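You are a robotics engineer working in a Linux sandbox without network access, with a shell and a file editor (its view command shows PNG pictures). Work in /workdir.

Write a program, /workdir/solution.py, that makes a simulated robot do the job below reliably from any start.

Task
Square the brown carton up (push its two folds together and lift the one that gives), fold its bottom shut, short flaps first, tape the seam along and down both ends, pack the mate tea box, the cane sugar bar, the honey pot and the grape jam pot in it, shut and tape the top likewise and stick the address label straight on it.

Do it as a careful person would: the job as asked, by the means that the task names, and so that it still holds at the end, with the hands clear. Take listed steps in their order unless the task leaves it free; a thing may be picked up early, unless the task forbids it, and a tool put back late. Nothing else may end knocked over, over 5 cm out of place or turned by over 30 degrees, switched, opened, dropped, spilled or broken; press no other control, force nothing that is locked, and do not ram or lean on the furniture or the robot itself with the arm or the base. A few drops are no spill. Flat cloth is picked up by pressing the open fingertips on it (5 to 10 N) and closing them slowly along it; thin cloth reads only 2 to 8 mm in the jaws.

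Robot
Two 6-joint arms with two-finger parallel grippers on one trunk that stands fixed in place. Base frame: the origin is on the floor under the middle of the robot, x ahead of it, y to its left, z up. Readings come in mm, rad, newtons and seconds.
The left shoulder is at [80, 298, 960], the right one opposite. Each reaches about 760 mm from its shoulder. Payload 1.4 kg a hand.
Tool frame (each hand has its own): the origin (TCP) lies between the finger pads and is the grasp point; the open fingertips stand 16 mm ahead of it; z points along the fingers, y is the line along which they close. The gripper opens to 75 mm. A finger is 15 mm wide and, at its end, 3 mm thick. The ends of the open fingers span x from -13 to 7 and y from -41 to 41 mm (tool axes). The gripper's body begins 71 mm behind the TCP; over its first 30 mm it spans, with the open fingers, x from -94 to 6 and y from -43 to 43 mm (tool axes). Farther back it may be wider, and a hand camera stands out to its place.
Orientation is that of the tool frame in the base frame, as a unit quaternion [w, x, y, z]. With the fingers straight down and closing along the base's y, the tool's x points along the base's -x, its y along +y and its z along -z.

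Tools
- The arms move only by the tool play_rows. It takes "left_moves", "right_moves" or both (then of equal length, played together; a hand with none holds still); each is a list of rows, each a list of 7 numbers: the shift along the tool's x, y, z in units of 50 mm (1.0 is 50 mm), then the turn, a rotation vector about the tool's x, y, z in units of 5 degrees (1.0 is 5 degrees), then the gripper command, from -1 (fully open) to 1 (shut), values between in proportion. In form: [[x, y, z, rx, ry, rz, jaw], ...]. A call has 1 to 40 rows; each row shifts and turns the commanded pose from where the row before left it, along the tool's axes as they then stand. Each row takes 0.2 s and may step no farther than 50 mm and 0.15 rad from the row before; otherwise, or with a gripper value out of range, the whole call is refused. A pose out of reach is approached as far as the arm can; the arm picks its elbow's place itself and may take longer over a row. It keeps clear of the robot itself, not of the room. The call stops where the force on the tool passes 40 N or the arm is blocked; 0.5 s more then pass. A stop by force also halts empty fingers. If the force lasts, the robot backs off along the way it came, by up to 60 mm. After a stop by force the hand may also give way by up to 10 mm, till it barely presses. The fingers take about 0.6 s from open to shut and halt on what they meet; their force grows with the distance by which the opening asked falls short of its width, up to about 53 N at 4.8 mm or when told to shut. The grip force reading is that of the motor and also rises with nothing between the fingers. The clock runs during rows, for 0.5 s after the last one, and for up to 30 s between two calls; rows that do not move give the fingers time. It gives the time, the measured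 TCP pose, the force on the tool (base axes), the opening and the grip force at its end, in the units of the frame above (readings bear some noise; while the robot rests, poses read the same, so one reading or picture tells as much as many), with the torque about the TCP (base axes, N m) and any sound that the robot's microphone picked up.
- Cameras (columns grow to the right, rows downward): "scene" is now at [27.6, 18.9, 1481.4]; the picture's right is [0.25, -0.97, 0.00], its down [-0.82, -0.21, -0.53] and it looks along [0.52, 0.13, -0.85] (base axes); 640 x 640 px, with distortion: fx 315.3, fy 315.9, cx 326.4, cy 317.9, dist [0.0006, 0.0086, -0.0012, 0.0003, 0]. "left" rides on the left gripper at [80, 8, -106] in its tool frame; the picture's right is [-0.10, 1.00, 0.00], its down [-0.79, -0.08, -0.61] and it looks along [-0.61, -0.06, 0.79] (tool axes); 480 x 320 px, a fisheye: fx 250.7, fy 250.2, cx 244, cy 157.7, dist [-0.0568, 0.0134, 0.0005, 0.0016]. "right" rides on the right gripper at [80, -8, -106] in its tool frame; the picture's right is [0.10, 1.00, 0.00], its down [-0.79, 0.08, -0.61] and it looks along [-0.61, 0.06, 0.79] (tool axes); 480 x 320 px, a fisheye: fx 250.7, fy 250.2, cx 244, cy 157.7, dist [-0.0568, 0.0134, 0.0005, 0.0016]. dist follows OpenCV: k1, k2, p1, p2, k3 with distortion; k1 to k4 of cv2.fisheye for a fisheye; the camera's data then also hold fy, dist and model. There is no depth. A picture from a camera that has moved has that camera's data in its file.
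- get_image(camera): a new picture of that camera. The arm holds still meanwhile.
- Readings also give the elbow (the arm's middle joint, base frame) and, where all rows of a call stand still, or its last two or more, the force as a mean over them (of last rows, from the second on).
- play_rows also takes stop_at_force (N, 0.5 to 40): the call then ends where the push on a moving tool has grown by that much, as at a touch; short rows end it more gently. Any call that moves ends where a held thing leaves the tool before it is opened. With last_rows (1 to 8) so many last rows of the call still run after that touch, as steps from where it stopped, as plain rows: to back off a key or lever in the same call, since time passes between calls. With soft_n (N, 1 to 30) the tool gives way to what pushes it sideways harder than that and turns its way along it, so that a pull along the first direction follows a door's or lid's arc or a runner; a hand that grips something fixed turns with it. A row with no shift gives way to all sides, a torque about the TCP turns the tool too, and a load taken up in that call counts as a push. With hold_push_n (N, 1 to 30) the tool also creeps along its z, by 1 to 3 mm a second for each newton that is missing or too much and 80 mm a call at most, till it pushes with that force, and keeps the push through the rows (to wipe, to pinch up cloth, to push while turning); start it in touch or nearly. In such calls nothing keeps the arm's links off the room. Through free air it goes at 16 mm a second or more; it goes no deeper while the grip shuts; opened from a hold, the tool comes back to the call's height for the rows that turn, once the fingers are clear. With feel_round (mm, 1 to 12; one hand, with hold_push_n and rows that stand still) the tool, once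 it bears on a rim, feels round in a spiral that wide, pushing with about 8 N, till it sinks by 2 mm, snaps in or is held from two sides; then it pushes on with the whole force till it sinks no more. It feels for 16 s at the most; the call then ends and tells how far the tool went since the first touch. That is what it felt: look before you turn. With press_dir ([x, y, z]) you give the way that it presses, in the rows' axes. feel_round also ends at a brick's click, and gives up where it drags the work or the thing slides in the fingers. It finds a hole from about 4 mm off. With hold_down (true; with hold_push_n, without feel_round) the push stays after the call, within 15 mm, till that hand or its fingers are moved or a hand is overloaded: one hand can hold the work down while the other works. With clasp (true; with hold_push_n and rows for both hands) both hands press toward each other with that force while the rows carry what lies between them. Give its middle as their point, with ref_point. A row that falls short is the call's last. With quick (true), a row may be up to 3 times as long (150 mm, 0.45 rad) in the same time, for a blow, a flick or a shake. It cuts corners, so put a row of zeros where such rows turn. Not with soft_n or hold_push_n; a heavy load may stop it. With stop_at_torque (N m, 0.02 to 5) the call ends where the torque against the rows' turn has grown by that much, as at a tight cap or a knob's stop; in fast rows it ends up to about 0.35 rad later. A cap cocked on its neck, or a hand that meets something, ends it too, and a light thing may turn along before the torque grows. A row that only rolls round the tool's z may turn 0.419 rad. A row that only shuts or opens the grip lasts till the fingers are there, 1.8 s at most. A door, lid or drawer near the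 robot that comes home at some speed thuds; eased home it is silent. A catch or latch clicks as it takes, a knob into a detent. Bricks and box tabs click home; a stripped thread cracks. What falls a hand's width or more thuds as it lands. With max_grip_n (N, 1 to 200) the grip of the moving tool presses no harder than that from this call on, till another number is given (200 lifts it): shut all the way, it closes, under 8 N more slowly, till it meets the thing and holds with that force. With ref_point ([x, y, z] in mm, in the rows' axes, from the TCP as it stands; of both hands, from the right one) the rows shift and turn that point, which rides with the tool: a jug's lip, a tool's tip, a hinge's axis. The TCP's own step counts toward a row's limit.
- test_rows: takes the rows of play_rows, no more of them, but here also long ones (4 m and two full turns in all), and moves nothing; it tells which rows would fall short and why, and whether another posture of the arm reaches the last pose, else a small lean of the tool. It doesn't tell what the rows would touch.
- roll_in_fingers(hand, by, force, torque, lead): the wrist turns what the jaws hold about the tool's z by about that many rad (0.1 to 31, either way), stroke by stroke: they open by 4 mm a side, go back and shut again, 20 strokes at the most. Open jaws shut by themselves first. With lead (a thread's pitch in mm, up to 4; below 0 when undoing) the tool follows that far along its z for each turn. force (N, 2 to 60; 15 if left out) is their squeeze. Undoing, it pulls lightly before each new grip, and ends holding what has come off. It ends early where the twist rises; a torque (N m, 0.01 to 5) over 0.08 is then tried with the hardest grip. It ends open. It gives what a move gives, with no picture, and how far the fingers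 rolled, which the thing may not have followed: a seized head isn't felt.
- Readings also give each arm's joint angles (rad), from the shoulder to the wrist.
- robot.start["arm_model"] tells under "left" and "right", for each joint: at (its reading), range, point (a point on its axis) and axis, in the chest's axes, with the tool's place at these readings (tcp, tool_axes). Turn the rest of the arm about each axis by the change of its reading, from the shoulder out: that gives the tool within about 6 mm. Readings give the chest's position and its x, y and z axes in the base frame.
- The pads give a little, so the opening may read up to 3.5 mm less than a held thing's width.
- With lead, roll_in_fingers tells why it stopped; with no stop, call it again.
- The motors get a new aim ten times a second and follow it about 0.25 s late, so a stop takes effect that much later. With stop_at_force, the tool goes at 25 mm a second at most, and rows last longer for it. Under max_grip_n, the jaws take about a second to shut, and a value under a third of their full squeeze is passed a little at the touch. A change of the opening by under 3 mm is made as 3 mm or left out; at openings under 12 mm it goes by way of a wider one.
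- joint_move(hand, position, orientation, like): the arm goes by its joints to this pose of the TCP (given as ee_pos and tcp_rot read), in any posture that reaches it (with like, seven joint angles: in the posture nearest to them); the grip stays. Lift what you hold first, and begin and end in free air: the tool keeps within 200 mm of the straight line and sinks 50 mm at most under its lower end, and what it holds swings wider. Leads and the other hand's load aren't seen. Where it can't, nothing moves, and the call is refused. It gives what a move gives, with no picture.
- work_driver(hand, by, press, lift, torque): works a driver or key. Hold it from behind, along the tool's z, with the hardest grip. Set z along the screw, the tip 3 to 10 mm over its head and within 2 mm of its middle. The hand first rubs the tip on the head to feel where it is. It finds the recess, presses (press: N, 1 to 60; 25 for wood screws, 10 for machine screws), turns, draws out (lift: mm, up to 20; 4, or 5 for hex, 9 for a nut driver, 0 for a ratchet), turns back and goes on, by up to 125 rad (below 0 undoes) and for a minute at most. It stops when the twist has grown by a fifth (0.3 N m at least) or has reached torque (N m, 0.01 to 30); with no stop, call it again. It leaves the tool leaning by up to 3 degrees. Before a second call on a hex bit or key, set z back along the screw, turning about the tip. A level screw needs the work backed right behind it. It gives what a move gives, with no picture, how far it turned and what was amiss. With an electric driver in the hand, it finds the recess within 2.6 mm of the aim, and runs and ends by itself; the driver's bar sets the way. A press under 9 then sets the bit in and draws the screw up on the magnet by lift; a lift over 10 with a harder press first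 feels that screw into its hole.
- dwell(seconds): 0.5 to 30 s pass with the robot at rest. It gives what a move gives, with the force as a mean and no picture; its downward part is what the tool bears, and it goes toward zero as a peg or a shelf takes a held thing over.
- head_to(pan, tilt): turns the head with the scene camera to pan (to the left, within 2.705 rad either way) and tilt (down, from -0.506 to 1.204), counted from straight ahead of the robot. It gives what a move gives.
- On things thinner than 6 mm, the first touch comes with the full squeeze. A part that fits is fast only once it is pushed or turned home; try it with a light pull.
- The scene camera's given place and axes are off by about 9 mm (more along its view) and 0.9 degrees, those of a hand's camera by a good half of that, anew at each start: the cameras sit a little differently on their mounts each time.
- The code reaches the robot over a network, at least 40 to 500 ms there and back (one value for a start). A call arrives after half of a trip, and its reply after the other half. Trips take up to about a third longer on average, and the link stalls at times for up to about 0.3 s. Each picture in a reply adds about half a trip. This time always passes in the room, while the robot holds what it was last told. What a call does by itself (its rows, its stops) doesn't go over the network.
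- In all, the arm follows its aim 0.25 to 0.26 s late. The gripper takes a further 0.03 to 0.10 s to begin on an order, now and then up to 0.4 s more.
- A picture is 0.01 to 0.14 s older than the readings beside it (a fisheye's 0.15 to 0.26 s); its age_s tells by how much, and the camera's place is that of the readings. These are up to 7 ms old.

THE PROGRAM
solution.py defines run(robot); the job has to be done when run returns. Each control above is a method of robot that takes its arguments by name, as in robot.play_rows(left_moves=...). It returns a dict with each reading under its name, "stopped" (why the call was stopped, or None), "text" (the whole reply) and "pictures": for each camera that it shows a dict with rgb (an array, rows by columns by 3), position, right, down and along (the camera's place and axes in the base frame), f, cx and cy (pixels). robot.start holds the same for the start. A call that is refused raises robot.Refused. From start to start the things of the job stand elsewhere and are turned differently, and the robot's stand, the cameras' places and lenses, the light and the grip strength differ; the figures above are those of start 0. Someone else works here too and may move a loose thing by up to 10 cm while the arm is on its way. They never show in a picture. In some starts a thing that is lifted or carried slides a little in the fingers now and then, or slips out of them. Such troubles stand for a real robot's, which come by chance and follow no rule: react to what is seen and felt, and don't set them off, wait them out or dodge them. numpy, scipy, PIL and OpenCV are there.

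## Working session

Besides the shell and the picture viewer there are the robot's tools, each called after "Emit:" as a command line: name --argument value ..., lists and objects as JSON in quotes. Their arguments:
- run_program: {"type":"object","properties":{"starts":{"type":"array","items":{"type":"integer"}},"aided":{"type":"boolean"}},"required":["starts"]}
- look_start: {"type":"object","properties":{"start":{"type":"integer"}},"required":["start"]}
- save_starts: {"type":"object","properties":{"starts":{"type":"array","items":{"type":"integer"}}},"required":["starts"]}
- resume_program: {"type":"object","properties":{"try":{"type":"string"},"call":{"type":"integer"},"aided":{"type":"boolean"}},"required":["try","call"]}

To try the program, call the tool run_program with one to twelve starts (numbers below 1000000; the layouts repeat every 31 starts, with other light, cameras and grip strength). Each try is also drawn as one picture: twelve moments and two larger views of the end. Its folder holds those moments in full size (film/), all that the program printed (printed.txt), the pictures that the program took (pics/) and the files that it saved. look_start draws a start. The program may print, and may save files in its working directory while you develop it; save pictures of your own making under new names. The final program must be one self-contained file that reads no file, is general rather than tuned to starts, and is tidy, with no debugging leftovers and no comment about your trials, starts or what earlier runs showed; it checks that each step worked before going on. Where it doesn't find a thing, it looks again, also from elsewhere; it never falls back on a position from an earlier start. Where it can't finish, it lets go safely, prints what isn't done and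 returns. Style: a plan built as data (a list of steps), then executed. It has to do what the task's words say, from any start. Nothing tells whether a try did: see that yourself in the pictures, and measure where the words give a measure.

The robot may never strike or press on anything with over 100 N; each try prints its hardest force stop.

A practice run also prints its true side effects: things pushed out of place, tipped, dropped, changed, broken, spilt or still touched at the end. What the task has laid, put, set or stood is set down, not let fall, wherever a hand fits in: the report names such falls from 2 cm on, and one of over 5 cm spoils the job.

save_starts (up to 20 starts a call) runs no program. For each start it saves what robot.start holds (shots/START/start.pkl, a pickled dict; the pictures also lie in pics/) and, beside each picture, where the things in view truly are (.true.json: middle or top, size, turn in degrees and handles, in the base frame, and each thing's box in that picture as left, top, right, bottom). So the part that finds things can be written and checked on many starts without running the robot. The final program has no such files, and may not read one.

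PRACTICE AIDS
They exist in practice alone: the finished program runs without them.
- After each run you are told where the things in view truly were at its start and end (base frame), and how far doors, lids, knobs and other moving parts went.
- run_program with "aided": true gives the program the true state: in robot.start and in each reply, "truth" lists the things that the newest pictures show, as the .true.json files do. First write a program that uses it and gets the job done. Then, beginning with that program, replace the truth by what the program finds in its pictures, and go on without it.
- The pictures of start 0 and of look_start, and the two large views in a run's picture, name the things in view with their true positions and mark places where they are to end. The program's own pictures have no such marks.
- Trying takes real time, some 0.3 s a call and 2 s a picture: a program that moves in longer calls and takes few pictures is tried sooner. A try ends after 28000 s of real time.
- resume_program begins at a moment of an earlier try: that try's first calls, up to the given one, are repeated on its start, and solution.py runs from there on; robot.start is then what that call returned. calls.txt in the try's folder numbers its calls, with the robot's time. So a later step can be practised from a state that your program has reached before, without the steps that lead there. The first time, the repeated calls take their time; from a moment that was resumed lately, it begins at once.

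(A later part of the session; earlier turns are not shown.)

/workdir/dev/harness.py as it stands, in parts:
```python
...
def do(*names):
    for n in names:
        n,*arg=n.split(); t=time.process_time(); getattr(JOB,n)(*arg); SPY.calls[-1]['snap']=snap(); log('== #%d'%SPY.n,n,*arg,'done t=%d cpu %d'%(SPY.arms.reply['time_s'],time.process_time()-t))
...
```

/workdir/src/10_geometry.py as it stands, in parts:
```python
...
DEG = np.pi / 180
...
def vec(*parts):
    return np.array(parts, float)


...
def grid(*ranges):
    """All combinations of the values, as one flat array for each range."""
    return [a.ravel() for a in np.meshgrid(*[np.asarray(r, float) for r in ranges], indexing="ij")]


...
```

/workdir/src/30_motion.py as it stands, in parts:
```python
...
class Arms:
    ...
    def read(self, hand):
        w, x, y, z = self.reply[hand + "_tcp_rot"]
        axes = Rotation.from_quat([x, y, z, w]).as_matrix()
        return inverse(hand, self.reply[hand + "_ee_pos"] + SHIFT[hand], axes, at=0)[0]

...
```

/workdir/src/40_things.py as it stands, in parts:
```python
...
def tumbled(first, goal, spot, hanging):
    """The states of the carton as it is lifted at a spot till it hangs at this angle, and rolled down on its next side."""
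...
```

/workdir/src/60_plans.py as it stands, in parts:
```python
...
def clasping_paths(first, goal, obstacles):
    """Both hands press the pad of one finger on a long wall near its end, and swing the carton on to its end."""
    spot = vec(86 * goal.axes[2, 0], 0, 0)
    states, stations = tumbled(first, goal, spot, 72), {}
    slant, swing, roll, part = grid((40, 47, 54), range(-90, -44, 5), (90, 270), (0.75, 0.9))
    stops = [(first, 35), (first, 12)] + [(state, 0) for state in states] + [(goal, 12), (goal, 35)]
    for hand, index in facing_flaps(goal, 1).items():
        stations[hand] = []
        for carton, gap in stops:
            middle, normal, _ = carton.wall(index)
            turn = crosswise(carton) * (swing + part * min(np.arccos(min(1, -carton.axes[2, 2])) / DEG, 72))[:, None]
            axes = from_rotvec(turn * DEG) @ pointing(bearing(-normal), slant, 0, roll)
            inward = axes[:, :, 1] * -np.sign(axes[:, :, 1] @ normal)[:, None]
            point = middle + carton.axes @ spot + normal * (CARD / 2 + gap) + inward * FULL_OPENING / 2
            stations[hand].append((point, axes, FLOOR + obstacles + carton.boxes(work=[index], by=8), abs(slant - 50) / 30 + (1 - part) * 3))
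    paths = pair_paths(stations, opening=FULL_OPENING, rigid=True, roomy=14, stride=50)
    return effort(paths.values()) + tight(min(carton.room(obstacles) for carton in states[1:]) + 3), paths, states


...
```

```bash
cd /workdir; cat src/20_arm.py src/30_motion.py src/40_things.py
```

```text
# ---------------------------------------------------------------- arm model

HANDS = ("left", "right")
SIDE = {"left": 1, "right": -1}
OTHER = {"left": "right", "right": "left"}
UPPER_ARM, FOREARM, FOREARM_BEND, WRIST_LINK = 264.0, np.hypot(245, 60), np.arctan2(60, 245), 74.0
WRIST_TO_TCP = vec(44, 0, 166.3)
JOINT_LOW = vec(-2.58, -1.535, 0.035, -1.535, -1.535, -2.059)
JOINT_HIGH = vec(2.58, 2.059, 3.054, 1.535, 1.535, 2.059)
STIFFNESS = vec(80, 80, 80, 10, 10, 10)
FRICTION = vec(0.5, 0.8, 0.8, 0.1, 0.08, 0.08)
TIP = vec(-3, 0, 16)
FULL_OPENING = 75.0
TRUNK = [Box((0, 0, 724), (348, 888, 312)), Box((0, 0, 1200), (70, 70, 700)),
         Balls(np.array([(46.0, -300, 953), (46, 300, 953)]), vec(85, 85))]

FINGER_BALLS = np.array([(x, y, z, r) for xs, y, z, r in (
    ((-9, 3), 2, 12, 3.5), ((-17, -8, 1), 4, -4, 6), ((-27, -15, -2), 7, -25, 9), ((-40, -22, -7), 13, -52, 14))
    for x in xs], float)
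PALM_BALLS = np.array([(x, y, -82, 14) for x in (-80, -55, -30, -8) for y in (-36, 0, 36)] + [
    (-44, 0, -110, 30), (-44, 0, -140, 30), (-44, 0, -170, 32), (10, 0, -130, 10), (45, 0, -125, 10),
    (90, 0, -116, 20)], float)
TIPS, FINGERS = 4, 2 * len(FINGER_BALLS)


# The joints truly stand off their readings by OFFSET, and each arm's base by SHIFT; set_offset gives both.
OFFSET = {hand: np.zeros(6) for hand in HANDS}
SHIFT = {hand: np.zeros(3) for hand in HANDS}
HOME = vec(0, 25, 85, 70, 0, 0) * DEG


def set_offset(hand, offset):
    """The arm is mounted so that its offsets do not move the tool in the home posture."""
    OFFSET[hand], SHIFT[hand] = offset, forward(hand, HOME)[0] - forward(hand, HOME + offset)[0]


def misreading(hand, q):
    """How far the joints are from their readings, with what the links bend more than in the home posture."""
    def levers(q):
        (shoulder, elbow, wrist, centre), (base, _, _, axes) = links(hand, q)
        return (centre + axes @ vec(10, 0, 66) - np.array([shoulder, elbow, wrist])) @ base[:, 0]

    return OFFSET[hand] + np.r_[0, (levers(q) - levers(HOME)) * vec(3, -2, 6) * DEG / 1000, 0, 0]


def arm_base(hand):
    return vec(60, 300 * SIDE[hand], 960) + SHIFT[hand]


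def links(hand, q):
    """Shoulder, elbow, wrist and wrist centre, and the frames after joints 1, 4, 5 and 6."""
    q = np.asarray(q, float) / DEG
    base = rot_z(q[..., 0])
    shoulder = arm_base(hand) + base @ vec(20, 0, 0)
    elbow = shoulder + base @ rot_y(q[..., 1]) @ vec(0, 0, UPPER_ARM)
    fore = base @ rot_y(q[..., 1] + q[..., 2] - 90)
    wrist = elbow + fore @ vec(245, 0, 60)
    pitched = fore @ rot_y(q[..., 3])
    centre = wrist + pitched @ vec(WRIST_LINK, 0, 0)
    yawed = pitched @ rot_z(q[..., 4])
    return (shoulder, elbow, wrist, centre), (base, pitched, yawed, yawed @ rot_x(q[..., 5]) @ rot_y(90))


def forward(hand, q):
    points, frames = links(hand, q)
    return points[3] + frames[3] @ WRIST_TO_TCP, frames[3]


def place_of(hand, q, at=TIP):
    point, axes = forward(hand, q)
    return point + axes @ at


def inverse(hand, point, axes, at=TIP):
    """Joint angles that bring the tool's point `at` to a pose, and their margin to the limits (degrees)."""
    c = point - axes @ (WRIST_TO_TCP + at) - arm_base(hand)
    q0 = np.arctan2(c[..., 1], c[..., 0])
    m = rot_z(-q0 / DEG) @ axes @ rot_y(-90)
    q4 = np.arcsin(np.clip(m[..., 1, 0], -1, 1))
    pitch = np.arctan2(-m[..., 2, 0], m[..., 0, 0])
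    rest = rot_z(-q4 / DEG) @ rot_y(-pitch / DEG) @ m
    q5 = np.arctan2(rest[..., 2, 1], rest[..., 1, 1])
    out = np.hypot(c[..., 0], c[..., 1]) - 20 - WRIST_LINK * np.cos(pitch)
    up = c[..., 2] + WRIST_LINK * np.sin(pitch)
    span = np.hypot(out, up)
    bend = np.arccos(np.clip((span ** 2 - UPPER_ARM ** 2 - FOREARM ** 2) / (2 * UPPER_ARM * FOREARM), -1, 1))
    q1 = np.arctan2(out, up) - np.arctan2(FOREARM * np.sin(bend), UPPER_ARM + FOREARM * np.cos(bend))
    q2 = bend + FOREARM_BEND
    q = np.stack([q0, q1, q2, pitch - q1 - q2 + np.pi / 2, q4, q5], -1)
    return q, np.minimum(joint_margin(q - OFFSET[hand]), (UPPER_ARM + FOREARM - 4 - span) * 0.6)


def nearest(hand, point, axes, at=TIP):
    """As inverse, but the attitude gives way where the wrist is at its limits."""
    for _ in range(8):
        q = within_reach(hand, inverse(hand, point, axes, at)[0], 3)
        axes = forward(hand, q)[1]
    return q


def within_reach(hand, q, margin=1.5):
    low, high = JOINT_LOW + (vec(0, 0, 23, 0, 0, 0) + margin) * DEG, JOINT_HIGH - margin * DEG
    return np.clip(q, low + OFFSET[hand], high + OFFSET[hand])


def backed(hand, q, by):
    point, axes = forward(hand, q)
    return nearest(hand, point + axes @ TIP + by, axes)


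def touching(point, normal, axes):
    """Where the middle of the shut fingertips is when they touch a face at this point."""
    return point + normal * (np.abs(normal @ axes) @ vec(8, 2.5, 0))[..., None]


def joint_margin(q):
    return np.minimum(q - JOINT_LOW, JOINT_HIGH - q).min(-1) / DEG


def jacobian(hand, q, point):
    """Speed (m/rad) of a point that rides with the tool, above the tool's rate of turn."""
    (shoulder, elbow, wrist, centre), (base, pitched, yawed, _) = links(hand, q)
    origins = np.array([arm_base(hand), shoulder, elbow, wrist, centre, centre])
    axes = np.array([Z, base[:, 1], base[:, 1], base[:, 1], pitched[:, 2], yawed[:, 0]])
    return np.vstack([np.cross(axes, point - origins).T / 1000, axes.T])


def loaded(hand, q, force, at=TIP):
    """The joint command under which the soft arm stands at q and pushes with this force."""
    point, axes = forward(hand, q)
    return q + jacobian(hand, q, point + axes @ at)[:3].T @ force / STIFFNESS


def body(hand, q, opening, extra=None):
    """Centres and radii of spheres that fill the fingers, the hand, what it holds and the arm."""
    fingers = np.repeat(FINGER_BALLS, 2, axis=0)
    fingers[:, 1] = (fingers[:, 1] + opening / 2) * np.tile([1, -1], len(FINGER_BALLS))
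    tool = np.vstack([fingers, PALM_BALLS] + ([] if extra is None else [extra]))
    (shoulder, elbow, wrist, centre), (_, pitched, _, axes) = links(hand, q)
    riding = centre[..., None, :] + (tool[:, :3] + WRIST_TO_TCP) @ np.swapaxes(axes, -1, -2)
    arm = [centre + 45 * pitched[..., 2], centre + pitched @ vec(5, 0, 76), wrist + 25 * pitched[..., 2], wrist]
    arm += [wrist + (elbow - wrist) * t for t in (0.25, 0.5, 0.75, 1)]
    arm += [elbow + (shoulder - elbow) * t for t in (0.25, 0.5)]
    return np.concatenate([riding, np.stack(arm, -2)], -2), np.r_[tool[:, 3], 34, 34, 36, 38, 40, 42, 45, 50, 50, 50]


def clearance(hand, q, opening, obstacles, extra=None):
    centres, radii = body(hand, q, opening, extra)
    least = np.full(centres.shape[:-2], 200.0)
    for obstacle in obstacles:
        gap = obstacle.distance(centres) - radii
        least = np.minimum(least, gap[..., obstacle.work:].min(-1))
    for part in TRUNK:
        least = np.minimum(least, (part.distance(centres) - radii)[..., :-2].min(-1))
    return least


def strain(margin, gap, roomy=22):
    """How poor a posture is: 0 with ample room, 1 with little, over 20 out of reach or in collision."""
    return (np.maximum(0, 1 - margin / 14) ** 2 * 2 + 40 * (margin < 2.5) + 10 * np.maximum(0, -margin)
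            + np.maximum(0, 1 - gap / roomy) ** 2 * 3 + 20 * (gap < 0))


class Path:
    """The easiest joint path through stations of (points, attitudes to choose from, obstacles, dislike).

    A rigid path makes the same choice at every station. Its strain is that of its worst posture."""

    def __init__(self, hand, stations, opening=0, at=TIP, extra=None, stride=35, roomy=22, rigid=False):
        self.hand, self.opening, self.extra = hand, opening, extra
        solved = [inverse(hand, point, axes.reshape(-1, 3, 3), at) for point, axes, _, _ in stations]
        least = np.min([margin for _, margin in solved], axis=0) if rigid else None
        layers = []
        for (q, margin), (_, _, obstacles, dislike) in zip(solved, stations):
            reach = least if rigid else margin
            keep = np.flatnonzero(reach >= min(2.5, reach.max()))
            cost = strain(margin[keep], clearance(hand, q[keep], opening, obstacles, extra), roomy)
            layers.append((q[keep], keep, cost, cost + (dislike + np.zeros(len(q)))[keep]))
        total, back = layers[0][3], []
        for (before, *_), (q, _, _, cost) in zip(layers, layers[1:]):
            if rigid:
                back.append(np.arange(len(q)))
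                total = total + cost + 30 * (np.abs(q - before).max(-1) > stride * DEG)
            else:
                jump = np.abs(q[:, None] - before[None]).max(-1) / DEG / stride
                through = total + jump ** 2 + 30 * (jump > 1)
                back.append(through.argmin(1))
                total = through.min(1) + cost
        picks = [int(total.argmin())]
        for step in back[::-1]:
            picks.insert(0, step[picks[0]])
        self.q = np.array([layer[0][i] for layer, i in zip(layers, picks)])
        self.picks = [int(layer[1][i]) for layer, i in zip(layers, picks)]
        self.cost = total.min() / len(layers)
        self.strain = max(layer[2][i] for layer, i in zip(layers, picks))
        self.strain += 30 * (np.abs(np.diff(self.q, axis=0)) > stride * DEG).any()

    def balls(self, index):
        centres, radii = body(self.hand, self.q[index], self.opening, self.extra)
        return Balls(centres, radii + 6)


def pair_paths(stations, **options):
    """Paths for both hands through their stations that also keep the arms apart."""
    def beside(hand, other):
        return Path(hand, [(point, axes, obstacles + [other.balls(i)], dislike) for i, (point, axes, obstacles, dislike)
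                           in enumerate(stations[hand])], **options)

    pairs = []
    for first in HANDS:
        second = beside(OTHER[first], Path(first, stations[first], **options))
        pairs.append({first: beside(first, second), OTHER[first]: second})
        pairs[-1][OTHER[first]] = beside(OTHER[first], pairs[-1][first])
    return min(pairs, key=lambda pair: sum(path.strain + path.cost for path in pair.values()))


# ---------------------------------------------------------------- motion


class Trouble(Exception):
    """A step did not work."""


class Arms:
    """Moves the two arms along paths of true joint angles, and keeps the aims that the motors were last given."""

    def __init__(self, robot):
        self.robot, self.reply = robot, robot.start
        self.aim = {hand: self.read(hand) for hand in HANDS}
        self.asked = {hand: min(self.opening(hand), FULL_OPENING) for hand in HANDS}
        self.load = {hand: None for hand in HANDS}
        self.adrift = {hand: False for hand in HANDS}

    def call(self, name, **arguments):
        reply = getattr(self.robot, name)(**arguments)
        if "left_ee_pos" in reply:
            self.reply = reply
        return reply

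    def read(self, hand):
        w, x, y, z = self.reply[hand + "_tcp_rot"]
        axes = Rotation.from_quat([x, y, z, w]).as_matrix()
        return inverse(hand, self.reply[hand + "_ee_pos"] + SHIFT[hand], axes, at=0)[0]

    def pose(self, hand):
        return forward(hand, self.joints(hand))

    def tip(self, hand, at=TIP):
        point, axes = self.pose(hand)
        return point + axes @ at

    def opening(self, hand):
        return self.reply[hand + "_gripper_width"]

    def joints(self, hand):
        return self.read(hand) + misreading(hand, self.read(hand))

    def aimed(self, hand):
        return self.aim[hand] + misreading(hand, self.aim[hand])

    def balls(self, hand, q=None):
        q = self.joints(hand) if q is None else q
        return Balls(*body(hand, q, self.opening(hand), self.extra(hand)))

    def extra(self, hand):
        return self.load[hand] and self.load[hand].balls

    def bearing_load(self, hand, q):
        load = self.load[hand]
        return q if load is None else loaded(hand, q, Z * load.weight, load.centre)

    def push(self, hand, at=TIP):
        """The force that the tool puts on its work, from how far the soft joints lag their aim."""
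        q = self.joints(hand)
        torque = STIFFNESS * (self.aimed(hand) - self.bearing_load(hand, q))
        lever = jacobian(hand, q, self.tip(hand, at))[:3].T
        return np.linalg.lstsq(lever / FRICTION[:, None], torque / FRICTION, rcond=None)[0]

    def play(self, paths, pace=30, **options):
        """Plays joint paths of equal length, at most `pace` mm a row."""
        paths = {hand: np.vstack([self.aim[hand]] + [within_reach(hand, self.bearing_load(hand, q)) - misreading(hand, q)
                                                     for q in np.atleast_2d(path)]) for hand, path in paths.items()}
        counts = np.max([rows_needed(hand, path, pace) for hand, path in paths.items()], axis=0)
        aims = {hand: np.vstack([np.linspace(a, b, n + 1)[1:] for a, b, n in zip(path, path[1:], counts)])
                for hand, path in paths.items()}
        for first in range(0, counts.sum(), 40):
            part = {hand: aims[hand][first:first + 40] for hand in aims}
            reply = self.call("play_rows", **{hand + "_moves": self.rows(hand, part[hand]) for hand in part}, **options)
            short = any(hand + " hand out of reach, approached as far as the arm can" in reply for hand in part)
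            if reply["stopped"] or short:
                for hand in part:
                    self.aim[hand] = self.read(hand)
                    self.adrift[hand] |= short and not reply["stopped"]
                raise Trouble("an arm was stopped on its way")

    def anchor(self, hand):
        """After rows that fell short the robot's aim is unknown; a joint move in free air sets it anew."""
        self.aim[hand], self.adrift[hand] = self.read(hand), False
        self.call("joint_move", hand=hand, position=list(self.reply[hand + "_ee_pos"]),
                  orientation=list(self.reply[hand + "_tcp_rot"]), like=list(self.reply[hand + "_joint angles"]))

    def rows(self, hand, aims):
        rows = []
        for aim in aims:
            (last_point, last_axes), (point, axes) = forward(hand, self.aim[hand]), forward(hand, aim)
            rows.append([*(last_axes.T @ (point - last_point) / 50).tolist(),
                         *(to_rotvec(last_axes.T @ axes) / (5 * DEG)).tolist(),
                         float(1 - 2 * self.asked[hand] / FULL_OPENING)])
            self.aim[hand] = aim
        return rows

    def grip(self, opening, *hands, **options):
        self.asked.update(dict.fromkeys(hands, opening))
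        self.call("play_rows", **{hand + "_moves": self.rows(hand, [self.aim[hand]] * 4) for hand in hands}, **options)

    def settle(self, goals, within=1.5, at=TIP):
        """Friction leaves a soft arm off its aim; this aims beyond until the point `at` is where the postures put it."""
        for _ in range(4):
            ways = {hand: place_of(hand, q, at) - self.tip(hand, at) for hand, q in goals.items()}
            if max(map(norm, ways.values())) < within:
                break
            self.play({hand: self.unloaded(hand, self.aimed(hand)) + np.clip(q - self.joints(hand), -0.04, 0.04) * 0.8
                       for hand, q in goals.items()}, 8)

    def unloaded(self, hand, q):
        return 2 * q - self.bearing_load(hand, q)

    def relax(self, *hands):
        self.play({hand: self.joints(hand) for hand in hands}, pace=12)

    def shift(self, ways, pace=15):
        """Moves the fingertips of each hand straight from where they are."""
        parts = np.linspace(0, 1, int(max(map(norm, ways.values())) / 20) + 2)[1:]
        self.play({hand: [backed(hand, self.joints(hand), by * part) for part in parts] for hand, by in ways.items()}, pace)

    def travel(self, hand, goal, obstacles, opening=None, pace=45):
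        """Takes one arm through free air to a posture, round the obstacles and the other arm."""
        if opening is not None:
            self.asked[hand] = opening
        if self.adrift[hand]:
            self.anchor(hand)
        obstacles = obstacles + [self.balls(OTHER[hand])]
        widest = max(self.asked[hand], self.opening(hand))
        self.play({hand: route(hand, self.joints(hand), goal, widest, obstacles, self.extra(hand))}, pace)

    def park(self, hand, obstacles):
        if np.abs(self.aimed(hand) - parked(hand)).max() > 0.1:
            self.travel(hand, parked(hand), obstacles)

    def begin(self, starts, obstacles, opening=None):
        """Brings the hands to these postures; an arm that is in the way, or has no posture, is parked first."""
        def room(hand):
            return clearance(hand, starts[hand], FULL_OPENING, [self.balls(OTHER[hand])], self.extra(hand))

        hands = sorted(starts, key=room, reverse=True)
        if len(hands) == 1 or room(hands[0]) < 30:
            self.park(OTHER[hands[0]], obstacles)
        for hand in hands:
            self.travel(hand, starts[hand], obstacles, opening)


def rows_needed(hand, path, pace):
    points, axes = forward(hand, np.linspace(path[:-1], path[1:], 9))
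    shift = 8 * norm(np.diff(points, axis=0)).max(0)
    turn = 8 * norm(np.diff(axes, axis=0).reshape(8, -1, 9)).max(0) / np.sqrt(2)
    sweep = np.abs(np.diff(path, axis=0)).max(1)
    return np.ceil(np.maximum(shift / pace, np.maximum(turn, sweep) / min(0.12, pace * 0.004)) + 1e-6).astype(int)


def parked(hand):
    return inverse(hand, vec(260, 440 * SIDE[hand], 1030), pointing(35 * SIDE[hand], 15))[0]


def route(hand, start, goal, opening, obstacles, extra):
    """The cheapest chain of straight joint moves; the links between candidates are checked only when needed."""
    nodes = [start, goal]
    for end in (start, goal):
        point, axes = forward(hand, end)
        inward = unit((arm_base(hand) - point) * vec(1, 1, 0))
        for away in (Z, -axes[:, 2], unit(Z + inward), unit(Z - axes[:, 2])):
            for far in (60, 130, 220):
                nodes.append(within_reach(hand, inverse(hand, point + away * far, axes, at=0)[0]))
    random = np.random.default_rng(0)
    between = start + (goal - start) * random.uniform(0, 1, (60, 1))
    nodes += list(within_reach(hand, between + random.normal(vec(0, -0.5, 0, 0, 0, 0), 0.4, (60, 6))))
    nodes = np.array(nodes)
    gaps = clearance(hand, nodes, opening, obstacles, extra)
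    usable = gaps > 15
    usable[:2] = True
    nodes, ends = nodes[usable], gaps[:2]
    length = norm((nodes[:, None] - nodes[None]) * vec(450, 450, 350, 200, 200, 120))
    cost, known = length + 30, np.eye(len(nodes), dtype=bool)
    for _ in range(300):
        before = dijkstra(cost, indices=0, return_predecessors=True)[1]
        chain = [1]
        while chain[0]:
            chain.insert(0, before[chain[0]])
        fresh = [(a, b) for a, b in zip(chain, chain[1:]) if not known[a, b]]
        if not fresh:
            break
        for a, b in fresh:
            q = np.linspace(nodes[a], nodes[b], int(length[a, b] / 16) + 3)
            wanted = np.full(len(q), 30.0)
            for end, gap in zip((start, goal), ends):
                wanted = np.minimum(wanted, gap - 1 + 0.15 * norm(forward(hand, q)[0] - forward(hand, end)[0]))
            lack = np.maximum(0, wanted - clearance(hand, q, opening, obstacles, extra))
            cost[a, b] = cost[b, a] = length[a, b] + 30 + lack.max() ** 2 * 4 + lack.sum() * 3
            known[a, b] = known[b, a] = True
    return nodes[chain[1:]]


# ---------------------------------------------------------------- the things of the job

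TABLE = 740.0
LENGTH, WIDTH, HEIGHT, FLAP, CARD = 224.0, 154.0, 101.0, 75.0, 4.0
GOODS = {"tea": (95, 52, 42), "sugar": (80, 48, 36), "honey": (52, 52, 46), "jam": (52, 52, 46)}
POTS = ("honey", "jam")


def solids(name, pose):
    """The obstacles that a thing makes at this x, y and yaw."""
    axes = rot_z(pose[2])

    def at(x, y, z):
        return vec(*pose[:2], TABLE) + axes @ vec(x, y, z)

    if name in POTS:
        return [Can(at(0, 0, 23), 26, 46)]
    if name in GOODS:
        return [Box(at(0, 0, GOODS[name][2] / 2), GOODS[name], axes)]
    return {"label": [Box(at(26, 0, 37), (118, 120, 75), axes), Box(at(0, 0, 74), (114, 76, 2), axes)],
            "gun": [Can(at(0, 0, 29), 53, 58), Box(at(-121, -32, 24), (122, 24, 48), axes),
                    Box(at(-60, -30, 29), (50, 50, 58), axes), Box(at(85, -32, 28), (100, 28, 56), axes @ rot_z(-38))],
            "leaflet": [Box(at(92, 0, 120), (50, 430, 330), axes @ rot_y(30))]}[name]


class Carton:
    """The carton: its middle, its axes (x along the long walls, z through the ends) and its corner angle.

    Flap angles count from open (0) to shut (90), for the ends +z and -z and the walls +x, -x, +y and -y."""

    def __init__(self, centre, axes, upper=(0, 0, 0, 0), lower=(0, 0, 0, 0), corner=90):
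        self.centre, self.axes, self.corner = np.asarray(centre, float), axes, corner
        self.upper, self.lower = list(upper), list(lower)

    def but(self, **changes):
        return Carton(**{**vars(self), **changes})

    def folded(self, angles):
        """The same carton with the upper flaps of this dict at their angles."""
        return self.but(upper=[angles.get(index, angle) for index, angle in enumerate(self.upper)])

    def half_round(self, axis):
        """The same carton, described in axes that are turned half round their x (0) or z (2)."""
        if axis == 2:
            order = (1, 0, 3, 2)
            return Carton(self.centre, self.axes @ rot_z(180), *[[end[k] for k in order] for end in (self.upper, self.lower)], self.corner)
        order = (0, 1, 3, 2)
        return Carton(self.centre, self.axes @ rot_x(180), *[[end[k] for k in order] for end in (self.lower, self.upper)], 180 - self.corner)

    def place(self, x=0.0, y=0.0, z=0.0):
        return self.centre + np.stack(np.broadcast_arrays(x, y, z), -1) @ self.axes.T

    def wall(self, index):
        """Middle, outward normal and width of a wall."""
        sign, across = (1, -1)[index % 2], self.axes @ heading(self.corner)
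        if index < 2:
            return self.centre + sign * self.axes[:, 0] * LENGTH / 2, sign * np.cross(across, self.axes[:, 2]), WIDTH
        return self.centre + sign * across * WIDTH / 2, sign * self.axes[:, 1], LENGTH

    def flap(self, index, angle, end=1):
        """Middle of the hinge, direction from it to the free edge and outward normal of a flap."""
        middle, normal, _ = self.wall(index)
        up, cos, sin = self.axes[:, 2] * end, np.cos(angle * DEG), np.sin(angle * DEG)
        return middle + up * (HEIGHT / 2 - CARD * (index < 2)), up * cos - normal * sin, normal * cos + up * sin

    def boxes(self, work=(), skip=(), by=TIPS):
        """The panels as obstacles. Walls are numbered 0 to 3, upper flaps 4 to 7 and lower flaps 8 to 11."""
        parts = []
        for index in range(4):
            middle, normal, width = self.wall(index)
            parts.append((middle, normal, self.axes[:, 2], width + CARD, HEIGHT))
        for end, angles in ((1, self.upper), (-1, self.lower)):
            for index, angle in enumerate(angles):
                hinge, along, normal = self.flap(index, angle, end)
                parts.append((hinge + along * FLAP / 2, normal, along, self.wall(index)[2] - 6, FLAP))
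        return [Box(middle, (CARD, width, length), np.column_stack([normal, np.cross(along, normal), along]),
                    by * (k in work)) for k, (middle, normal, along, width, length) in enumerate(parts) if k not in skip]

    def outline(self):
        """Points along the edges of all panels."""
        along = np.linspace(-1, 1, 7)
        rim = np.array([(0, a, b) for a in along for b in (-1, 1)] + [(0, a, 0) for a in (-1, 0, 1)])
        return np.vstack([box.centre + rim * box.half @ box.axes.T for box in self.boxes()])

    def room(self, things):
        points = self.outline()
        return min(thing.distance(points).min() for thing in things)

    def rested(self, above=0.0):
        return self.but(centre=self.centre + Z * (TABLE + CARD / 2 + above - self.outline()[:, 2].min()))


def lying(front, yaw, corner):
    """The carton on the long wall whose middle is at `front`. Its end +z is the bottom."""
    axes = rot_z(yaw) @ rot_x(90)
    return Carton(vec(*front[:2], TABLE + CARD / 2) + axes @ heading(corner) * WIDTH / 2, axes, corner=corner)


def standing(x, y, yaw, **state):
    return Carton(vec(x, y, 0), rot_z(yaw), **state).rested()


def carried(first, last, above=15.0):
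    """The states of the carton as it is lifted, turned and set down again."""
    turn = to_rotvec(last.axes @ first.axes.T)
    steps = int(max(norm(turn) / (18 * DEG), norm(last.centre - first.centre) / 60, 1)) + 2
    return [first] + [first.but(centre=first.centre + (last.centre - first.centre) * part,
                                axes=from_rotvec(turn * part) @ first.axes).rested(above)
                      for part in np.linspace(0, 1, steps)] + [last]


def crosswise(carton):
    """The level direction across the carton's long walls that points to the left."""
    return carton.axes[:, 1] * np.sign(carton.axes[1, 1])


def tumbled(first, goal, spot, hanging):
    """The states of the carton as it is lifted at a spot till it hangs at this angle, and rolled down on its next side."""
    feet = np.array([point for point in goal.outline() if point[2] < TABLE + 8])
    edge, falling, rising = feet[(feet @ np.cross(crosswise(goal), Z)).argmin()], [], []
    for angle in np.linspace(hanging, 90, int((90 - hanging) / 12) + 2):
        back = from_rotvec(crosswise(goal) * (angle - 90) * DEG)
        falling.append(goal.but(centre=edge + back @ (goal.centre - edge), axes=back @ goal.axes))
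    swing = bearing(crosswise(goal)) - bearing(crosswise(first))
    for part in np.linspace(0, 1, 7):
        axes = rot_z(swing * part) @ from_rotvec(crosswise(first) * hanging * part * DEG) @ first.axes
        place = first.place(*spot) + (falling[0].place(*spot) - first.place(*spot)) * part
        rising.append(first.but(centre=place - axes @ spot, axes=axes).rested(min(14, 30 * part)))
    return rising + falling
```

```bash
cd /workdir; cat src/10_geometry.py dev/harness.py dev/lib.py dev/_t.py dev/o.sh dev/mk.sh dev/res.py
```

```text
import copy

import cv2
import numpy as np
from scipy.sparse.csgraph import dijkstra
from scipy.spatial.transform import Rotation

# ---------------------------------------------------------------- geometry
# Lengths are in mm and forces in N. Joint angles are in rad, all other angles in degrees.

DEG = np.pi / 180
X, Y, Z = np.eye(3)


def vec(*parts):
    return np.array(parts, float)


def unit(v):
    v = np.asarray(v, float)
    return v / np.linalg.norm(v, axis=-1, keepdims=True)


def norm(v):
    return np.linalg.norm(v, axis=-1)


def wrap(angle, period=360):
    return (angle + period / 2) % period - period / 2


def heading(angle):
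    return rot_z(angle)[..., 0]


def bearing(v):
    return np.arctan2(v[1], v[0]) / DEG


def spin(axis, angle):
    """Rotation matrices about the x, y or z axis (0, 1, 2), for one angle or an array of them."""
    angle = np.asarray(angle, float) * DEG
    i, j = (axis + 1) % 3, (axis + 2) % 3
    m = np.zeros(angle.shape + (3, 3))
    m[..., axis, axis] = 1
    m[..., i, i] = m[..., j, j] = np.cos(angle)
    m[..., j, i] = np.sin(angle)
    m[..., i, j] = -np.sin(angle)
    return m


def rot_x(angle):
    return spin(0, angle)


def rot_y(angle):
    return spin(1, angle)


def rot_z(angle):
    return spin(2, angle)


def from_rotvec(w):
    return Rotation.from_rotvec(w).as_matrix()


def to_rotvec(m):
    return Rotation.from_matrix(m).as_rotvec()


def grid(*ranges):
    """All combinations of the values, as one flat array for each range."""
    return [a.ravel() for a in np.meshgrid(*[np.asarray(r, float) for r in ranges], indexing="ij")]


def pointing(head, tilt=0, lean=0, roll=0):
    """Fingers down, tips swung toward the heading by tilt and to its left by lean, then rolled."""
    return rot_z(head) @ rot_x(lean) @ rot_y(180 - np.asarray(tilt)) @ rot_z(roll)


def outside(excess):
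    return norm(np.maximum(excess, 0)) + np.minimum(excess.max(-1), 0)


class Box:
    """An obstacle. The first `work` spheres of a hand, counted from its fingertips, may touch it."""

    def __init__(self, centre, size, axes=np.eye(3), work=0):
        self.centre, self.half = np.asarray(centre, float), np.asarray(size, float) / 2
        self.axes, self.work = axes, work

    def distance(self, points):
        return outside(np.abs((points - self.centre) @ self.axes) - self.half)


class Can:
    """An upright cylinder as an obstacle."""

    work = 0

    def __init__(self, centre, radius, height):
        self.centre, self.half = centre, vec(radius, height / 2)

    def distance(self, points):
        off = points - self.centre
        return outside(np.stack([norm(off[..., :2]), np.abs(off[..., 2])], -1) - self.half)


class Balls:
    """An obstacle made of spheres."""

    work = 0

    def __init__(self, centres, radii):
        self.centres, self.radii = centres, radii

    def distance(self, points):
        square = (points ** 2).sum(-1)[..., None] + (self.centres ** 2).sum(-1) - 2 * points @ self.centres.T
        return (np.sqrt(np.maximum(square, 0)) - self.radii).min(-1)


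# ---- dev harness (not in the final program)
import pickle, sys, time
np.set_printoptions(precision=1,suppress=True,linewidth=170)
OUT=open('out.txt','w')
def log(*a): print(*a,file=OUT,flush=True)
class Spy:
    def __init__(s,robot):
        s.r=robot; s.start=robot.start; s.T={}; s.n=0; s.calls=[]; s.arms=None; s.snap=None; s.note(robot.start)
        if 'RESUME' in globals(): s.n=RESUME['n']; s.T=RESUME['T']; s.start=dict(RESUME['reply'])
    def note(s,r):
        for t in r.get('truth',[]): s.T[t['name'].replace('brown carton ','')]=dict(t,n=s.n)
    def __getattr__(s,name):
        def f(**kw):
            r=getattr(s.r,name)(**kw); s.n+=1; s.note(r); a=s.arms
            last=r if 'left_ee_pos' in r else a.reply
            s.calls.append(dict(n=s.n,name=name,kw=kw if name!='play_rows' else list(kw),T=dict(s.T),pictures=r.get('pictures'),truth=r.get('truth'),aim=dict(a.aim),asked=dict(a.asked),
                reply={k:v for k,v in last.items() if k not in('text','pictures','truth')},snap=s.snap and s.snap()))
            if r.get('stopped'): log('#%d STOP'%s.n,r['stopped'][:200])
            for k in r:
                if 'out of reach' in k: log('#%d SHORT'%s.n,k[:5],r[k][:120])
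            return r
        return f
    def save(s): pickle.dump(dict(start=s.r.start,log=s.calls),open('log.pkl','wb'))
def angles(T):
    return ' '.join(''.join(w[0] for w in k.split()[:2])+':%d'%round(v['now']) for k,v in sorted(T.items(),key=lambda kv:kv[0].split()[1:2]+[kv[0]]) if 'now' in v and abs(v['now'])>=1 and k not in('back wall','left wall'))
def state(say='',*hands):
    c=SPY.T.get('brown carton'); a=SPY.arms
    log('#%d'%SPY.n,say,angles(SPY.T),c and (*map(int,c['centre']),int(c['yaw']),c['tilt']),*['%s%s F%s'%(h[0],a.tip(h).round().astype(int),a.push(h)) for h in hands])
def pic(c): return SPY.arms.call('get_image',camera=c)['pictures'][c]
def true_carton(T=None):
    """z axis: toward the bottom flaps, or up when it stands; from the newest truth of any parts"""
    T=T or SPY.T; fl={k:v for k,v in T.items() if k.endswith('flap')}; new=max(v.get('n',0) for v in fl.values())
    from scipy.optimize import least_squares
    idx={'right':0,'left':1,'back':2,'front':3}
    th=max([(T[k].get('n',0),abs(180*(k[0]=='b')-T[k]['now'])) for k in ('right wall','left wall','back wall') if k in T])[1]
    def build(p):
        ang=lambda e:[T.get('%s %s flap'%(n,e),{'now':0})['now'] for n in idx]
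        return Carton(p[:3],from_rotvec(p[3:]),ang('bottom'),ang('top'),th)
    def res(p):
        c=build(p); r=[]
        for k,v in T.items():
            w=k.split(); wt=1 if v.get('n',0)>=new else 1e-3
            if k=='brown carton': r+=list((c.wall(3)[0]-v['centre'])*wt)
            elif w[-1]=='wall': r+=list((c.wall(idx[w[0]])[0]-v['centre'])*wt)
            elif w[-1]=='flap':
                h,d,n=c.flap(idx[w[0]],v['now'],1 if w[1]=='bottom' else -1); r+=list((h-v['pivot'])*wt)+list((h+d*37.5-v['centre'])*wt)
        return np.array(r)
    s=min((least_squares(res,np.r_[450,0,830,to_rotvec(rot_z(y)@r)]) for y in (-80,10,100,190) for r in (rot_x(0),rot_x(90),rot_x(170),rot_y(90),rot_y(-90))),key=lambda s:s.cost)
    c=build(s.x)
    if c.axes[2,2]<-.7: c=Carton(c.centre,c.axes*vec(1,-1,-1),[c.lower[i] for i in (0,1,3,2)],[c.upper[i] for i in (0,1,3,2)],180-th)
    return c
def cs(c): return 'C%s yaw %.0f up %s corner %.0f U%s L%s'%(c.centre.round().astype(int),bearing(c.axes[:,0]) if abs(c.axes[2,0])<.7 else bearing(c.axes[:,1])-90,(c.axes[:,2]*57.3).round().astype(int),c.corner,np.round(c.upper).astype(int),np.round(c.lower).astype(int))
def see(say='',*hands):
    pic('scene'); a=SPY.arms; c=true_carton(); log('#%d'%SPY.n,say,cs(c),*['%s%s F%s'%(h[0],a.tip(h).round().astype(int),a.push(h)) for h in hands]); return c
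def true_obstacles(skip=()):
    o=[Box((700,0,700),(800,1400,80))]
    for n,t in SPY.T.items():
        if 'size' in t and 'centre' in t and n!='brown carton' and n not in skip: o.append(Box(t['centre'],t['size'],rot_z(t['yaw'])))
    return o
NOTES=True
def note(say,*more):
    if not NOTES: return
    if not SPY.T: return
    pic('scene'); a=SPY.arms
    log('#%d'%SPY.n,say,*[round(float(m),1) if isinstance(m,(float,np.floating)) else m for m in more],cs(like(true_carton(),JOB.carton)),*['%s%s F%s'%(h[0],a.tip(h).round().astype(int),a.push(h).round().astype(int)) for h in HANDS if np.abs(a.aimed(h)-parked(h)).max()>.1],a.reply.get('heard',''))
def like(c,e):
    if e is None: return c
    o=[c,c.half_round(0)]
    if max(c.upper+c.lower)>80 and max(e.upper+e.lower)>80 and min(max(e.upper),max(e.lower))<30: o=[k for k in o if (max(k.lower)>80)==(max(e.lower)>80)] or o
    return max(o+[k.half_round(2) for k in o],key=lambda k:(k.axes*e.axes).sum())
TN={'tea':'mate tea box','sugar':'cane sugar bar','honey':'honey pot','jam':'grape jam pot','label':'address label','gun':'red tape gun'}
def tru(T):
    return {k:vec(*(T[n]['centre']+rot_z(T[n]['yaw'])@vec(28,9.5,0)*(k=='gun'))[:2],T[n]['yaw']+90*(k=='label')) for k,n in TN.items() if n in T}
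def perr(k,p,t): d=p-t; d[2]=wrap(d[2],{'gun':360,'label':360,'honey':.01,'jam':.01}.get(k,180)); return d
def errs():
    t=tru(SPY.T); log('err',*['%s%s'%(k[:2],perr(k,p,t[k]).round().astype(int)) for k,p in JOB.poses.items() if k in t])
def cerr(c):
    if not SPY.T: return ''
    t=like(true_carton(),c); return 'ERR %s %.0f %.0f %s'%((c.centre-t.centre).round().astype(int),wrap(bearing(c.axes[:,0])-bearing(t.axes[:,0])),c.corner-t.corner,np.round(vec(*c.upper)-t.upper).astype(int))
_fit=fit_carton
def fit_carton(view,e):
    c,q=_fit(view,e); SPY.calls[-1]['expected']=freeze(e); log('#%d'%SPY.n,'LOOK %.2f'%q,cs(c),cerr(c)); return c,q
def snap():
    import base64; return base64.b64encode(pickle.dumps({k:freeze(v) for k,v in vars(JOB).items() if k not in('arms','eyes')}|{'_load':freeze(JOB.arms.load),'_cal':(dict(OFFSET),JOB.eyes.errors,JOB.eyes.mounts)})).decode()
def freeze(v):
    if isinstance(v,dict): return {k:freeze(x) for k,x in v.items()}
    if isinstance(v,(list,tuple)): return [freeze(x) for x in v]
    if type(v).__name__ in globals() and hasattr(v,'__dict__'): return {'__c':type(v).__name__,**freeze(vars(v))}
    return v
def thaw(v):
    if isinstance(v,list): return [thaw(x) for x in v]
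        d={k:thaw(x) for k,x in v.items() if k!='__c'}
        if '__c' not in v: return d
        o=object.__new__(globals()[v['__c']]); o.__dict__.update(d); return o
    return v
def do(*names):
    for n in names:
        n,*arg=n.split(); t=time.process_time(); getattr(JOB,n)(*arg); SPY.calls[-1]['snap']=snap(); log('== #%d'%SPY.n,n,*arg,'done t=%d cpu %d'%(SPY.arms.reply['time_s'],time.process_time()-t))
def dev_run(robot,main):
    global SPY,JOB
    SPY=Spy(robot); a=Arms(SPY); SPY.arms=a; JOB=Job(a,Eyes(a) if 'RESUME' not in globals() else object.__new__(Eyes)); JOB.eyes.arms=a; SPY.snap=snap
    if 'RESUME' in globals():
        a.aim={h:np.array(v) for h,v in RESUME['aim'].items()}; a.asked=RESUME['asked']
        if RESUME['snap']:
            import base64; d=thaw(pickle.loads(base64.b64decode(RESUME['snap']))); a.load=d.pop('_load'); off,JOB.eyes.errors,JOB.eyes.mounts=d.pop('_cal'); [set_offset(h,off[h]) for h in HANDS]; vars(JOB).update(d)
    try: main(a)
    except Exception:
        import traceback; log("CRASH",repr(sys.exc_info()[1]),[(f.name,f.lineno) for f in traceback.extract_tb(sys.exc_info()[2])][-4:]); print('CRASH')
    finally: SPY.save()
def run(robot): dev_run(robot,main)
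def aim_camera(hand,target,far,obstacles,dirs=None):
    place,att=JOB.eyes.mounts[hand]; hd,tl,ro=grid(range(-180,180,20),(0,10,20),(0,)) if dirs is None else dirs
    A=pointing(hd,tl,0,ro)@from_rotvec(np.cross(att[:,2],Z)/norm(np.cross(att[:,2],Z))*np.arccos(att[2,2]))
    return Path(hand,[(target-(A@att[:,2])*far,A,obstacles,tl/30)],75,at=place)
def rel(say=''):
    pic('scene'); a=SPY.arms; c=like(true_carton(),JOB.carton)
    log('#%d'%SPY.n,say,cs(c).split('corner')[0],*['%s%s F%s'%(h[0],((a.tip(h)-c.centre)@c.axes).round().astype(int),(a.push(h)@c.axes).round().astype(int)) for h in HANDS if np.abs(a.aimed(h)-parked(h)).max()>.1],a.reply.get('heard',''))
import glob,pickle,numpy as np
np.set_printoptions(precision=1,suppress=True,linewidth=170)
exec(''.join(open(f).read() for f in sorted(glob.glob('/workdir/src/*.py'))))
def LOG(n): return pickle.load(open(glob.glob('/workdir/runs/%03d_*'%n)[0]+'/log.pkl','rb'))
def Q(r,h): return np.delete(r[h+'_joint angles'],2)
import json,time
def truth(i):
    T={}
    for c in ['scene','left','right']:
        for t in json.load(open(f'/workdir/shots/{i}/pics/000_{c}.true.json'))['things']: T.setdefault(t['name'],t)
    return T
TN={'tea':'mate tea box','sugar':'cane sugar bar','honey':'honey pot','jam':'grape jam pot','label':'address label','gun':'red tape gun'}
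def layout(i):
    """flat carton, poses"""
    T=truth(i); P={k:vec(*(T[n]['centre']+rot_z(T[n]['yaw'])@vec(32,9.5,0)*(k=='gun'))[:2],T[n]['yaw']+90*(k=='label')) for k,n in TN.items() if n in T}
    P.update({k:vec(*v) for k,v in json.load(open('/workdir/dev/extra.json')).get(str(i),{}).items() if k not in P})
    t=T['brown carton inside']; R=rot_z(t['yaw']); return lying(np.array(t['top'])+R@vec(0,44.5,0),t['yaw'],2),P
def around(P,*skip): return [s for k,p in P.items() if k not in skip for s in solids(k,p)]
def POSE(r,h):
    w,x,y,z=r[h+'_tcp_rot']; return np.array(r[h+'_ee_pos'],float),Rotation.from_quat([x,y,z,w]).as_matrix()
def Q(r,h): return inverse(h,*POSE(r,h),at=0)[0]
def RUN(n,s=None): return pickle.load(open(glob.glob('/workdir/runs/%03d_start%s'%(n,'*' if s is None else s))[0]+'/log.pkl','rb'))['log']
def dump(n,s,first,last,hands=HANDS):
    for e in RUN(n,s):
        if first<=e['n']<=last and e['name']!='get_image':
            r=e['reply']; o='#%d t%.0f'%(e['n'],r['time_s'])
            for h in hands:
                p,R=POSE(r,h); ap,aR=e['aim'][h]
                o+=' | %s tip%s aim%s F%s z%s w%.0f'%(h[0],(p+R@TIP).round().astype(int),(ap+aR@TIP-p-R@TIP).round().astype(int),np.round(r[h+'_ft_force']).astype(int),(R[:,2]*10).round().astype(int),r[h+'_gripper_width'])
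            print(o,r.get('heard',''))
import base64
def thaw(v):
    if isinstance(v,list): return [thaw(x) for x in v]
        d={k:thaw(x) for k,x in v.items() if k!='__c'}
        if '__c' not in v: return d
        o=object.__new__(globals()[v['__c']]); o.__dict__.update(d); return o
    return v
def SNAP(e):
    d=thaw(pickle.loads(base64.b64decode(e['snap']))); off=d['_cal'][0]
    for h in HANDS: set_offset(h,off[h])
    return d
def dump(n,s,first,last,hands=HANDS):
    for e in RUN(n,s):
        if first<=e['n']<=last and e['name']!='get_image':
            d=SNAP(e); a=object.__new__(Arms); a.reply=e['reply']; a.aim=e['aim']; a.load=d['_load']; r=a.reply; o='#%d t%.0f'%(e['n'],r['time_s'])
            for h in hands:
                o+=' | %s%s lag%s F%s M%s w%.0f'%(h[0],a.tip(h).round().astype(int),(place_of(h,a.aimed(h))-a.tip(h)).round().astype(int),a.push(h).round().astype(int),np.round(r[h+'_ft_force']).astype(int),r[h+'_gripper_width'])
            print(o.replace('  ',' ').replace('  ',' ').replace('[ ','['),r.get('heard',''),(r.get('stopped') or '')[:40])
def arms_of(e):
    d=SNAP(e); a=object.__new__(Arms); a.reply=e['reply']; a.aim=e['aim']; a.load=d['_load']; ey=object.__new__(Eyes); ey.arms=a; _,ey.errors,ey.mounts=d['_cal']; return a,ey,d
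def view_of(e,cam=None):
    a,ey,d=arms_of(e); cam=cam or list(e['pictures'])[0]; a.call=lambda *x,**k:{'pictures':e['pictures']}; return ey.look(cam),a,d
from lib import *
e=RUN(76,9)[-1]; d=SNAP(e); th=around(d['poses']); c=d['carton'].folded(dict.fromkeys(range(4), 90)).half_round(0)
for x,y,yaw in ((520,20,-20),(520,-20,-20),(520,-20,0),(520,20,0),(520,40,-30)):
    cost,paths,st=clasping_paths(c,quarter_turned(c,x,y,yaw),th); p=paths['left']
    print(x,y,yaw,cost,p.strain,paths['right'].strain,np.unravel_index(p.picks[0],(3,10,2,2)),[int(inverse('left',*forward('left',q),at=0)[1]) for q in p.q],(p.q[[0,1,-3]]/DEG).round().tolist())
#!/bin/bash
# o.sh [nruns] [lines] [grep]
cd /workdir; for P in $(ls -dt runs/* | head -n ${1:-1} | sort); do echo "--- $P"; grep -v '^found' $P/out.txt | grep -E "${3:-.}" | sed -E 's/ L\[[^]]*\]//; s/ +/ /g; s/\[ /[/g' | cut -c1-${W:-170} | tail -n ${2:-60}; done
#!/bin/bash
# mk.sh files... : src + harness + files + stdin -> solution.py
cd /workdir; (cat src/*.py dev/harness.py "$@"; cat) > solution.py; python3 -m py_compile solution.py; date +%T
#!/usr/bin/env python3
"""res.py try call -> python source restoring the commanded state"""
import sys,pickle,glob,numpy as np
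n,*st=sys.argv[1].split('_'); t=glob.glob(f'/workdir/runs/{int(n):03d}_'+('start'+st[0]+'*' if st else '*'))[0]; L=pickle.load(open(t+'/log.pkl','rb'))
e=[x for x in L['log'] if x['n']==int(sys.argv[2])][0]
if 'cmd' in e: e.update(aim=e['cmd'],asked={h:(1-j)*37.5 for h,j in e['jaw'].items()},reply=e['last'])
print('RESUME=',repr(dict(n=e['n'],aim={h:v.tolist() for h,v in e['aim'].items()},asked={h:float(v) for h,v in e['asked'].items()},reply=e['reply'],T=e['T'],snap=e.get('snap'))))
```

```bash
cd /workdir; python3 - <<'E'
import re
s=open('src/60_plans.py').read()
s=s.replace('''    spot = vec(86 * goal.axes[2, 0], 0, 0)
    states, stations = tumbled(first, goal, spot, 72), {}
    slant, swing, roll, part = grid((40, 47, 54), range(-90, -44, 5), (90, 270), (0.75, 0.9))''','''    spot = vec(87 * goal.axes[2, 0], 0, -16)
    states, stations = tumbled(first, goal, spot, 68), {}
    slant, swing, roll, part = grid((40, 47, 54), range(-90, 1, 10), (90, 270), (0.7, 0.85, 1))''')
s=s.replace("/ DEG, 72))[:, None]","/ DEG, 68))[:, None]")
open('src/60_plans.py','w').write(s)
E
cd dev; sed -i 's/(3,10,2,2)/(3,10,2,3)/' _t.py; OMP_NUM_THREADS=1 python3 _t.py
```

```text
520 20 -20 3.168385194919603 1.0175032707747143 0.4186997271176987 (np.int64(0), np.int64(1), np.int64(1), np.int64(0)) [21, 18, 17, 30, 38, 39, 40, 42, 30, 33, 25, 10, 9, 4] [[-7.0, 21.0, 151.0, -68.0, -57.0, 6.0], [-12.0, 21.0, 152.0, -71.0, -53.0, 4.0], [-12.0, 48.0, 47.0, 58.0, -44.0, 9.0]]
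520 -20 -20 3.9431224719637274 1.212386485333951 0.8847829017254021 (np.int64(0), np.int64(1), np.int64(1), np.int64(0)) [21, 18, 17, 30, 40, 42, 43, 44, 35, 37, 22, 8, 6, 3] [[-7.0, 21.0, 151.0, -68.0, -57.0, 6.0], [-12.0, 21.0, 152.0, -71.0, -53.0, 4.0], [-17.0, 51.0, 44.0, 56.0, -42.0, 4.0]]
520 -20 0 29.96014538116172 0.05505179368562592 27.110711782024612 (np.int64(2), np.int64(1), np.int64(1), np.int64(2)) [12, 15, 17, 24, 30, 35, 38, 39, 39, 39, 28, 12, 12, 12] [[-2.0, 24.0, 141.0, -50.0, -76.0, 16.0], [-6.0, 24.0, 143.0, -58.0, -72.0, 10.0], [-13.0, 49.0, 49.0, 54.0, -50.0, -20.0]]
520 20 0 30.004353503563852 0.07935762951929153 27.110711782024612 (np.int64(2), np.int64(1), np.int64(1), np.int64(2)) [12, 15, 17, 23, 28, 32, 35, 36, 34, 36, 28, 12, 12, 11] [[-2.0, 24.0, 141.0, -50.0, -76.0, 16.0], [-6.0, 24.0, 143.0, -58.0, -72.0, 10.0], [-8.0, 49.0, 50.0, 59.0, -51.0, -13.0]]
520 40 -30 186.49050086486312 150.98795902249765 0.03300839321707312 (np.int64(0), np.int64(0), np.int64(1), np.int64(0)) [-8, -9, -10, 25, 31, 30, 30, 32, 25, 27, 24, 11, 8, 1] [[-7.0, 35.0, 153.0, -98.0, -58.0, -0.0], [-11.0, 35.0, 154.0, -99.0, -54.0, -0.0], [-9.0, 49.0, 49.0, 58.0, -52.0, 25.0]]
```

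```bash
cd /workdir; dev/mk.sh dev/_r.py <<EOF
def main(a): do('turn_over')
EOF
```

```text
11:48:55
```

Emit:
resume_program --try "076_start9" --call 262 --aided true

```text
start 9: the program ran to its end; ended at 798 s after 66 calls; force stops 0; side effects: none; picture: runs/086_start9/film.png
truly, at the start (base frame, mm): brown carton middle [511.0, 56.0, 742.0], turned -91.0 degrees; mate tea box middle [577.0, 256.0, 761.0], turned 130.0 degrees; brown carton inside top [467.0, 57.0, 818.0], turned -91.0 degrees; cane sugar bar middle [481.0, 406.0, 758.0], turned -27.0 degrees; honey pot middle [482.0, -279.0, 763.0], turned -140.0 degrees; grape jam pot middle [574.0, -274.0, 763.0], turned -95.0 degrees; address label middle [693.0, 267.0, 815.0], turned -103.0 degrees; brown carton back bottom flap middle [420.0, -92.0, 751.0], turned to 0.0 degrees (shut 90.0, open 0.0); brown carton front bottom flap middle [423.0, 58.0, 742.0], turned to 0.0 degrees (shut 90.0, open 0.0); brown carton left bottom flap middle [427.0, 93.0, 748.0], turned to 0.0 degrees (shut 90.0, open 0.0); brown carton back wall middle [509.0, -93.0, 751.0], turned to 178.0 degrees (shut 90.0, open 0.0); brown carton left wall middle [512.0, 92.0, 748.0], turned to 2.0 degrees (shut 90.0, open 0.0); brown carton back top flap middle [597.0, -95.0, 751.0], turned to 0.0 degrees (shut 90.0, open 0.0)
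truly, at the end (base frame, mm): brown carton middle [406.0, -52.0, 792.0], turned 115.0 degrees; mate tea box middle [556.0, 285.0, 761.0], turned 106.0 degrees; cane sugar bar middle [481.0, 406.0, 758.0], turned -27.0 degrees; honey pot middle [482.0, -279.0, 763.0], turned -140.0 degrees; grape jam pot middle [574.0, -274.0, 763.0], turned -95.0 degrees; address label middle [693.0, 267.0, 815.0], turned -103.0 degrees; red tape gun middle [551.0, -476.0, 769.0], turned 50.0 degrees; brown carton right top flap middle [427.0, 81.0, 878.0], turned to 1.2 degrees (shut 90.0, open 0.0); brown carton front top flap middle [406.0, -52.0, 881.0], turned to 0.8 degrees (shut 90.0, open 0.0); brown carton left top flap middle [523.0, -120.0, 878.0], turned to -0.1 degrees (shut 90.0, open 0.0)
truly, parts that move: brown carton back bottom flap turns from 90 (shut) to 0 (open) degrees: 0 at the start, 0 to 90.2 on the way, 89.6 at the end; brown carton front bottom flap turns from 90 (shut) to 0 (open) degrees: 0 at the start, 0 to 90.2 on the way, 89.9 at the end; brown carton left bottom flap turns from 90 (shut) to 0 (open) degrees: 0 at the start, 0 to 89.9 on the way, 89.7 at the end; brown carton back wall turns from 90 (shut) to 0 (open) degrees: 178 at the start, 90.1 to 178 on the way, 90.1 at the end; brown carton left wall turns from 90 (shut) to 0 (open) degrees: 2 at the start, 2 to 89.9 on the way, 89.9 at the end; brown carton back top flap turns from 90 (shut) to 0 (open) degrees: 0 at the start, -1 to 0 on the way, -0.7 at the end; brown carton left top flap turns from 90 (shut) to 0 (open) degrees: 0.3 at the start, -3.1 to 2.3 on the way, -0.1 at the end; brown carton front top flap turns from 90 (shut) to 0 (open) degrees: 2 at the start, 0.8 to 2 on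 the way, 0.8 at the end
```

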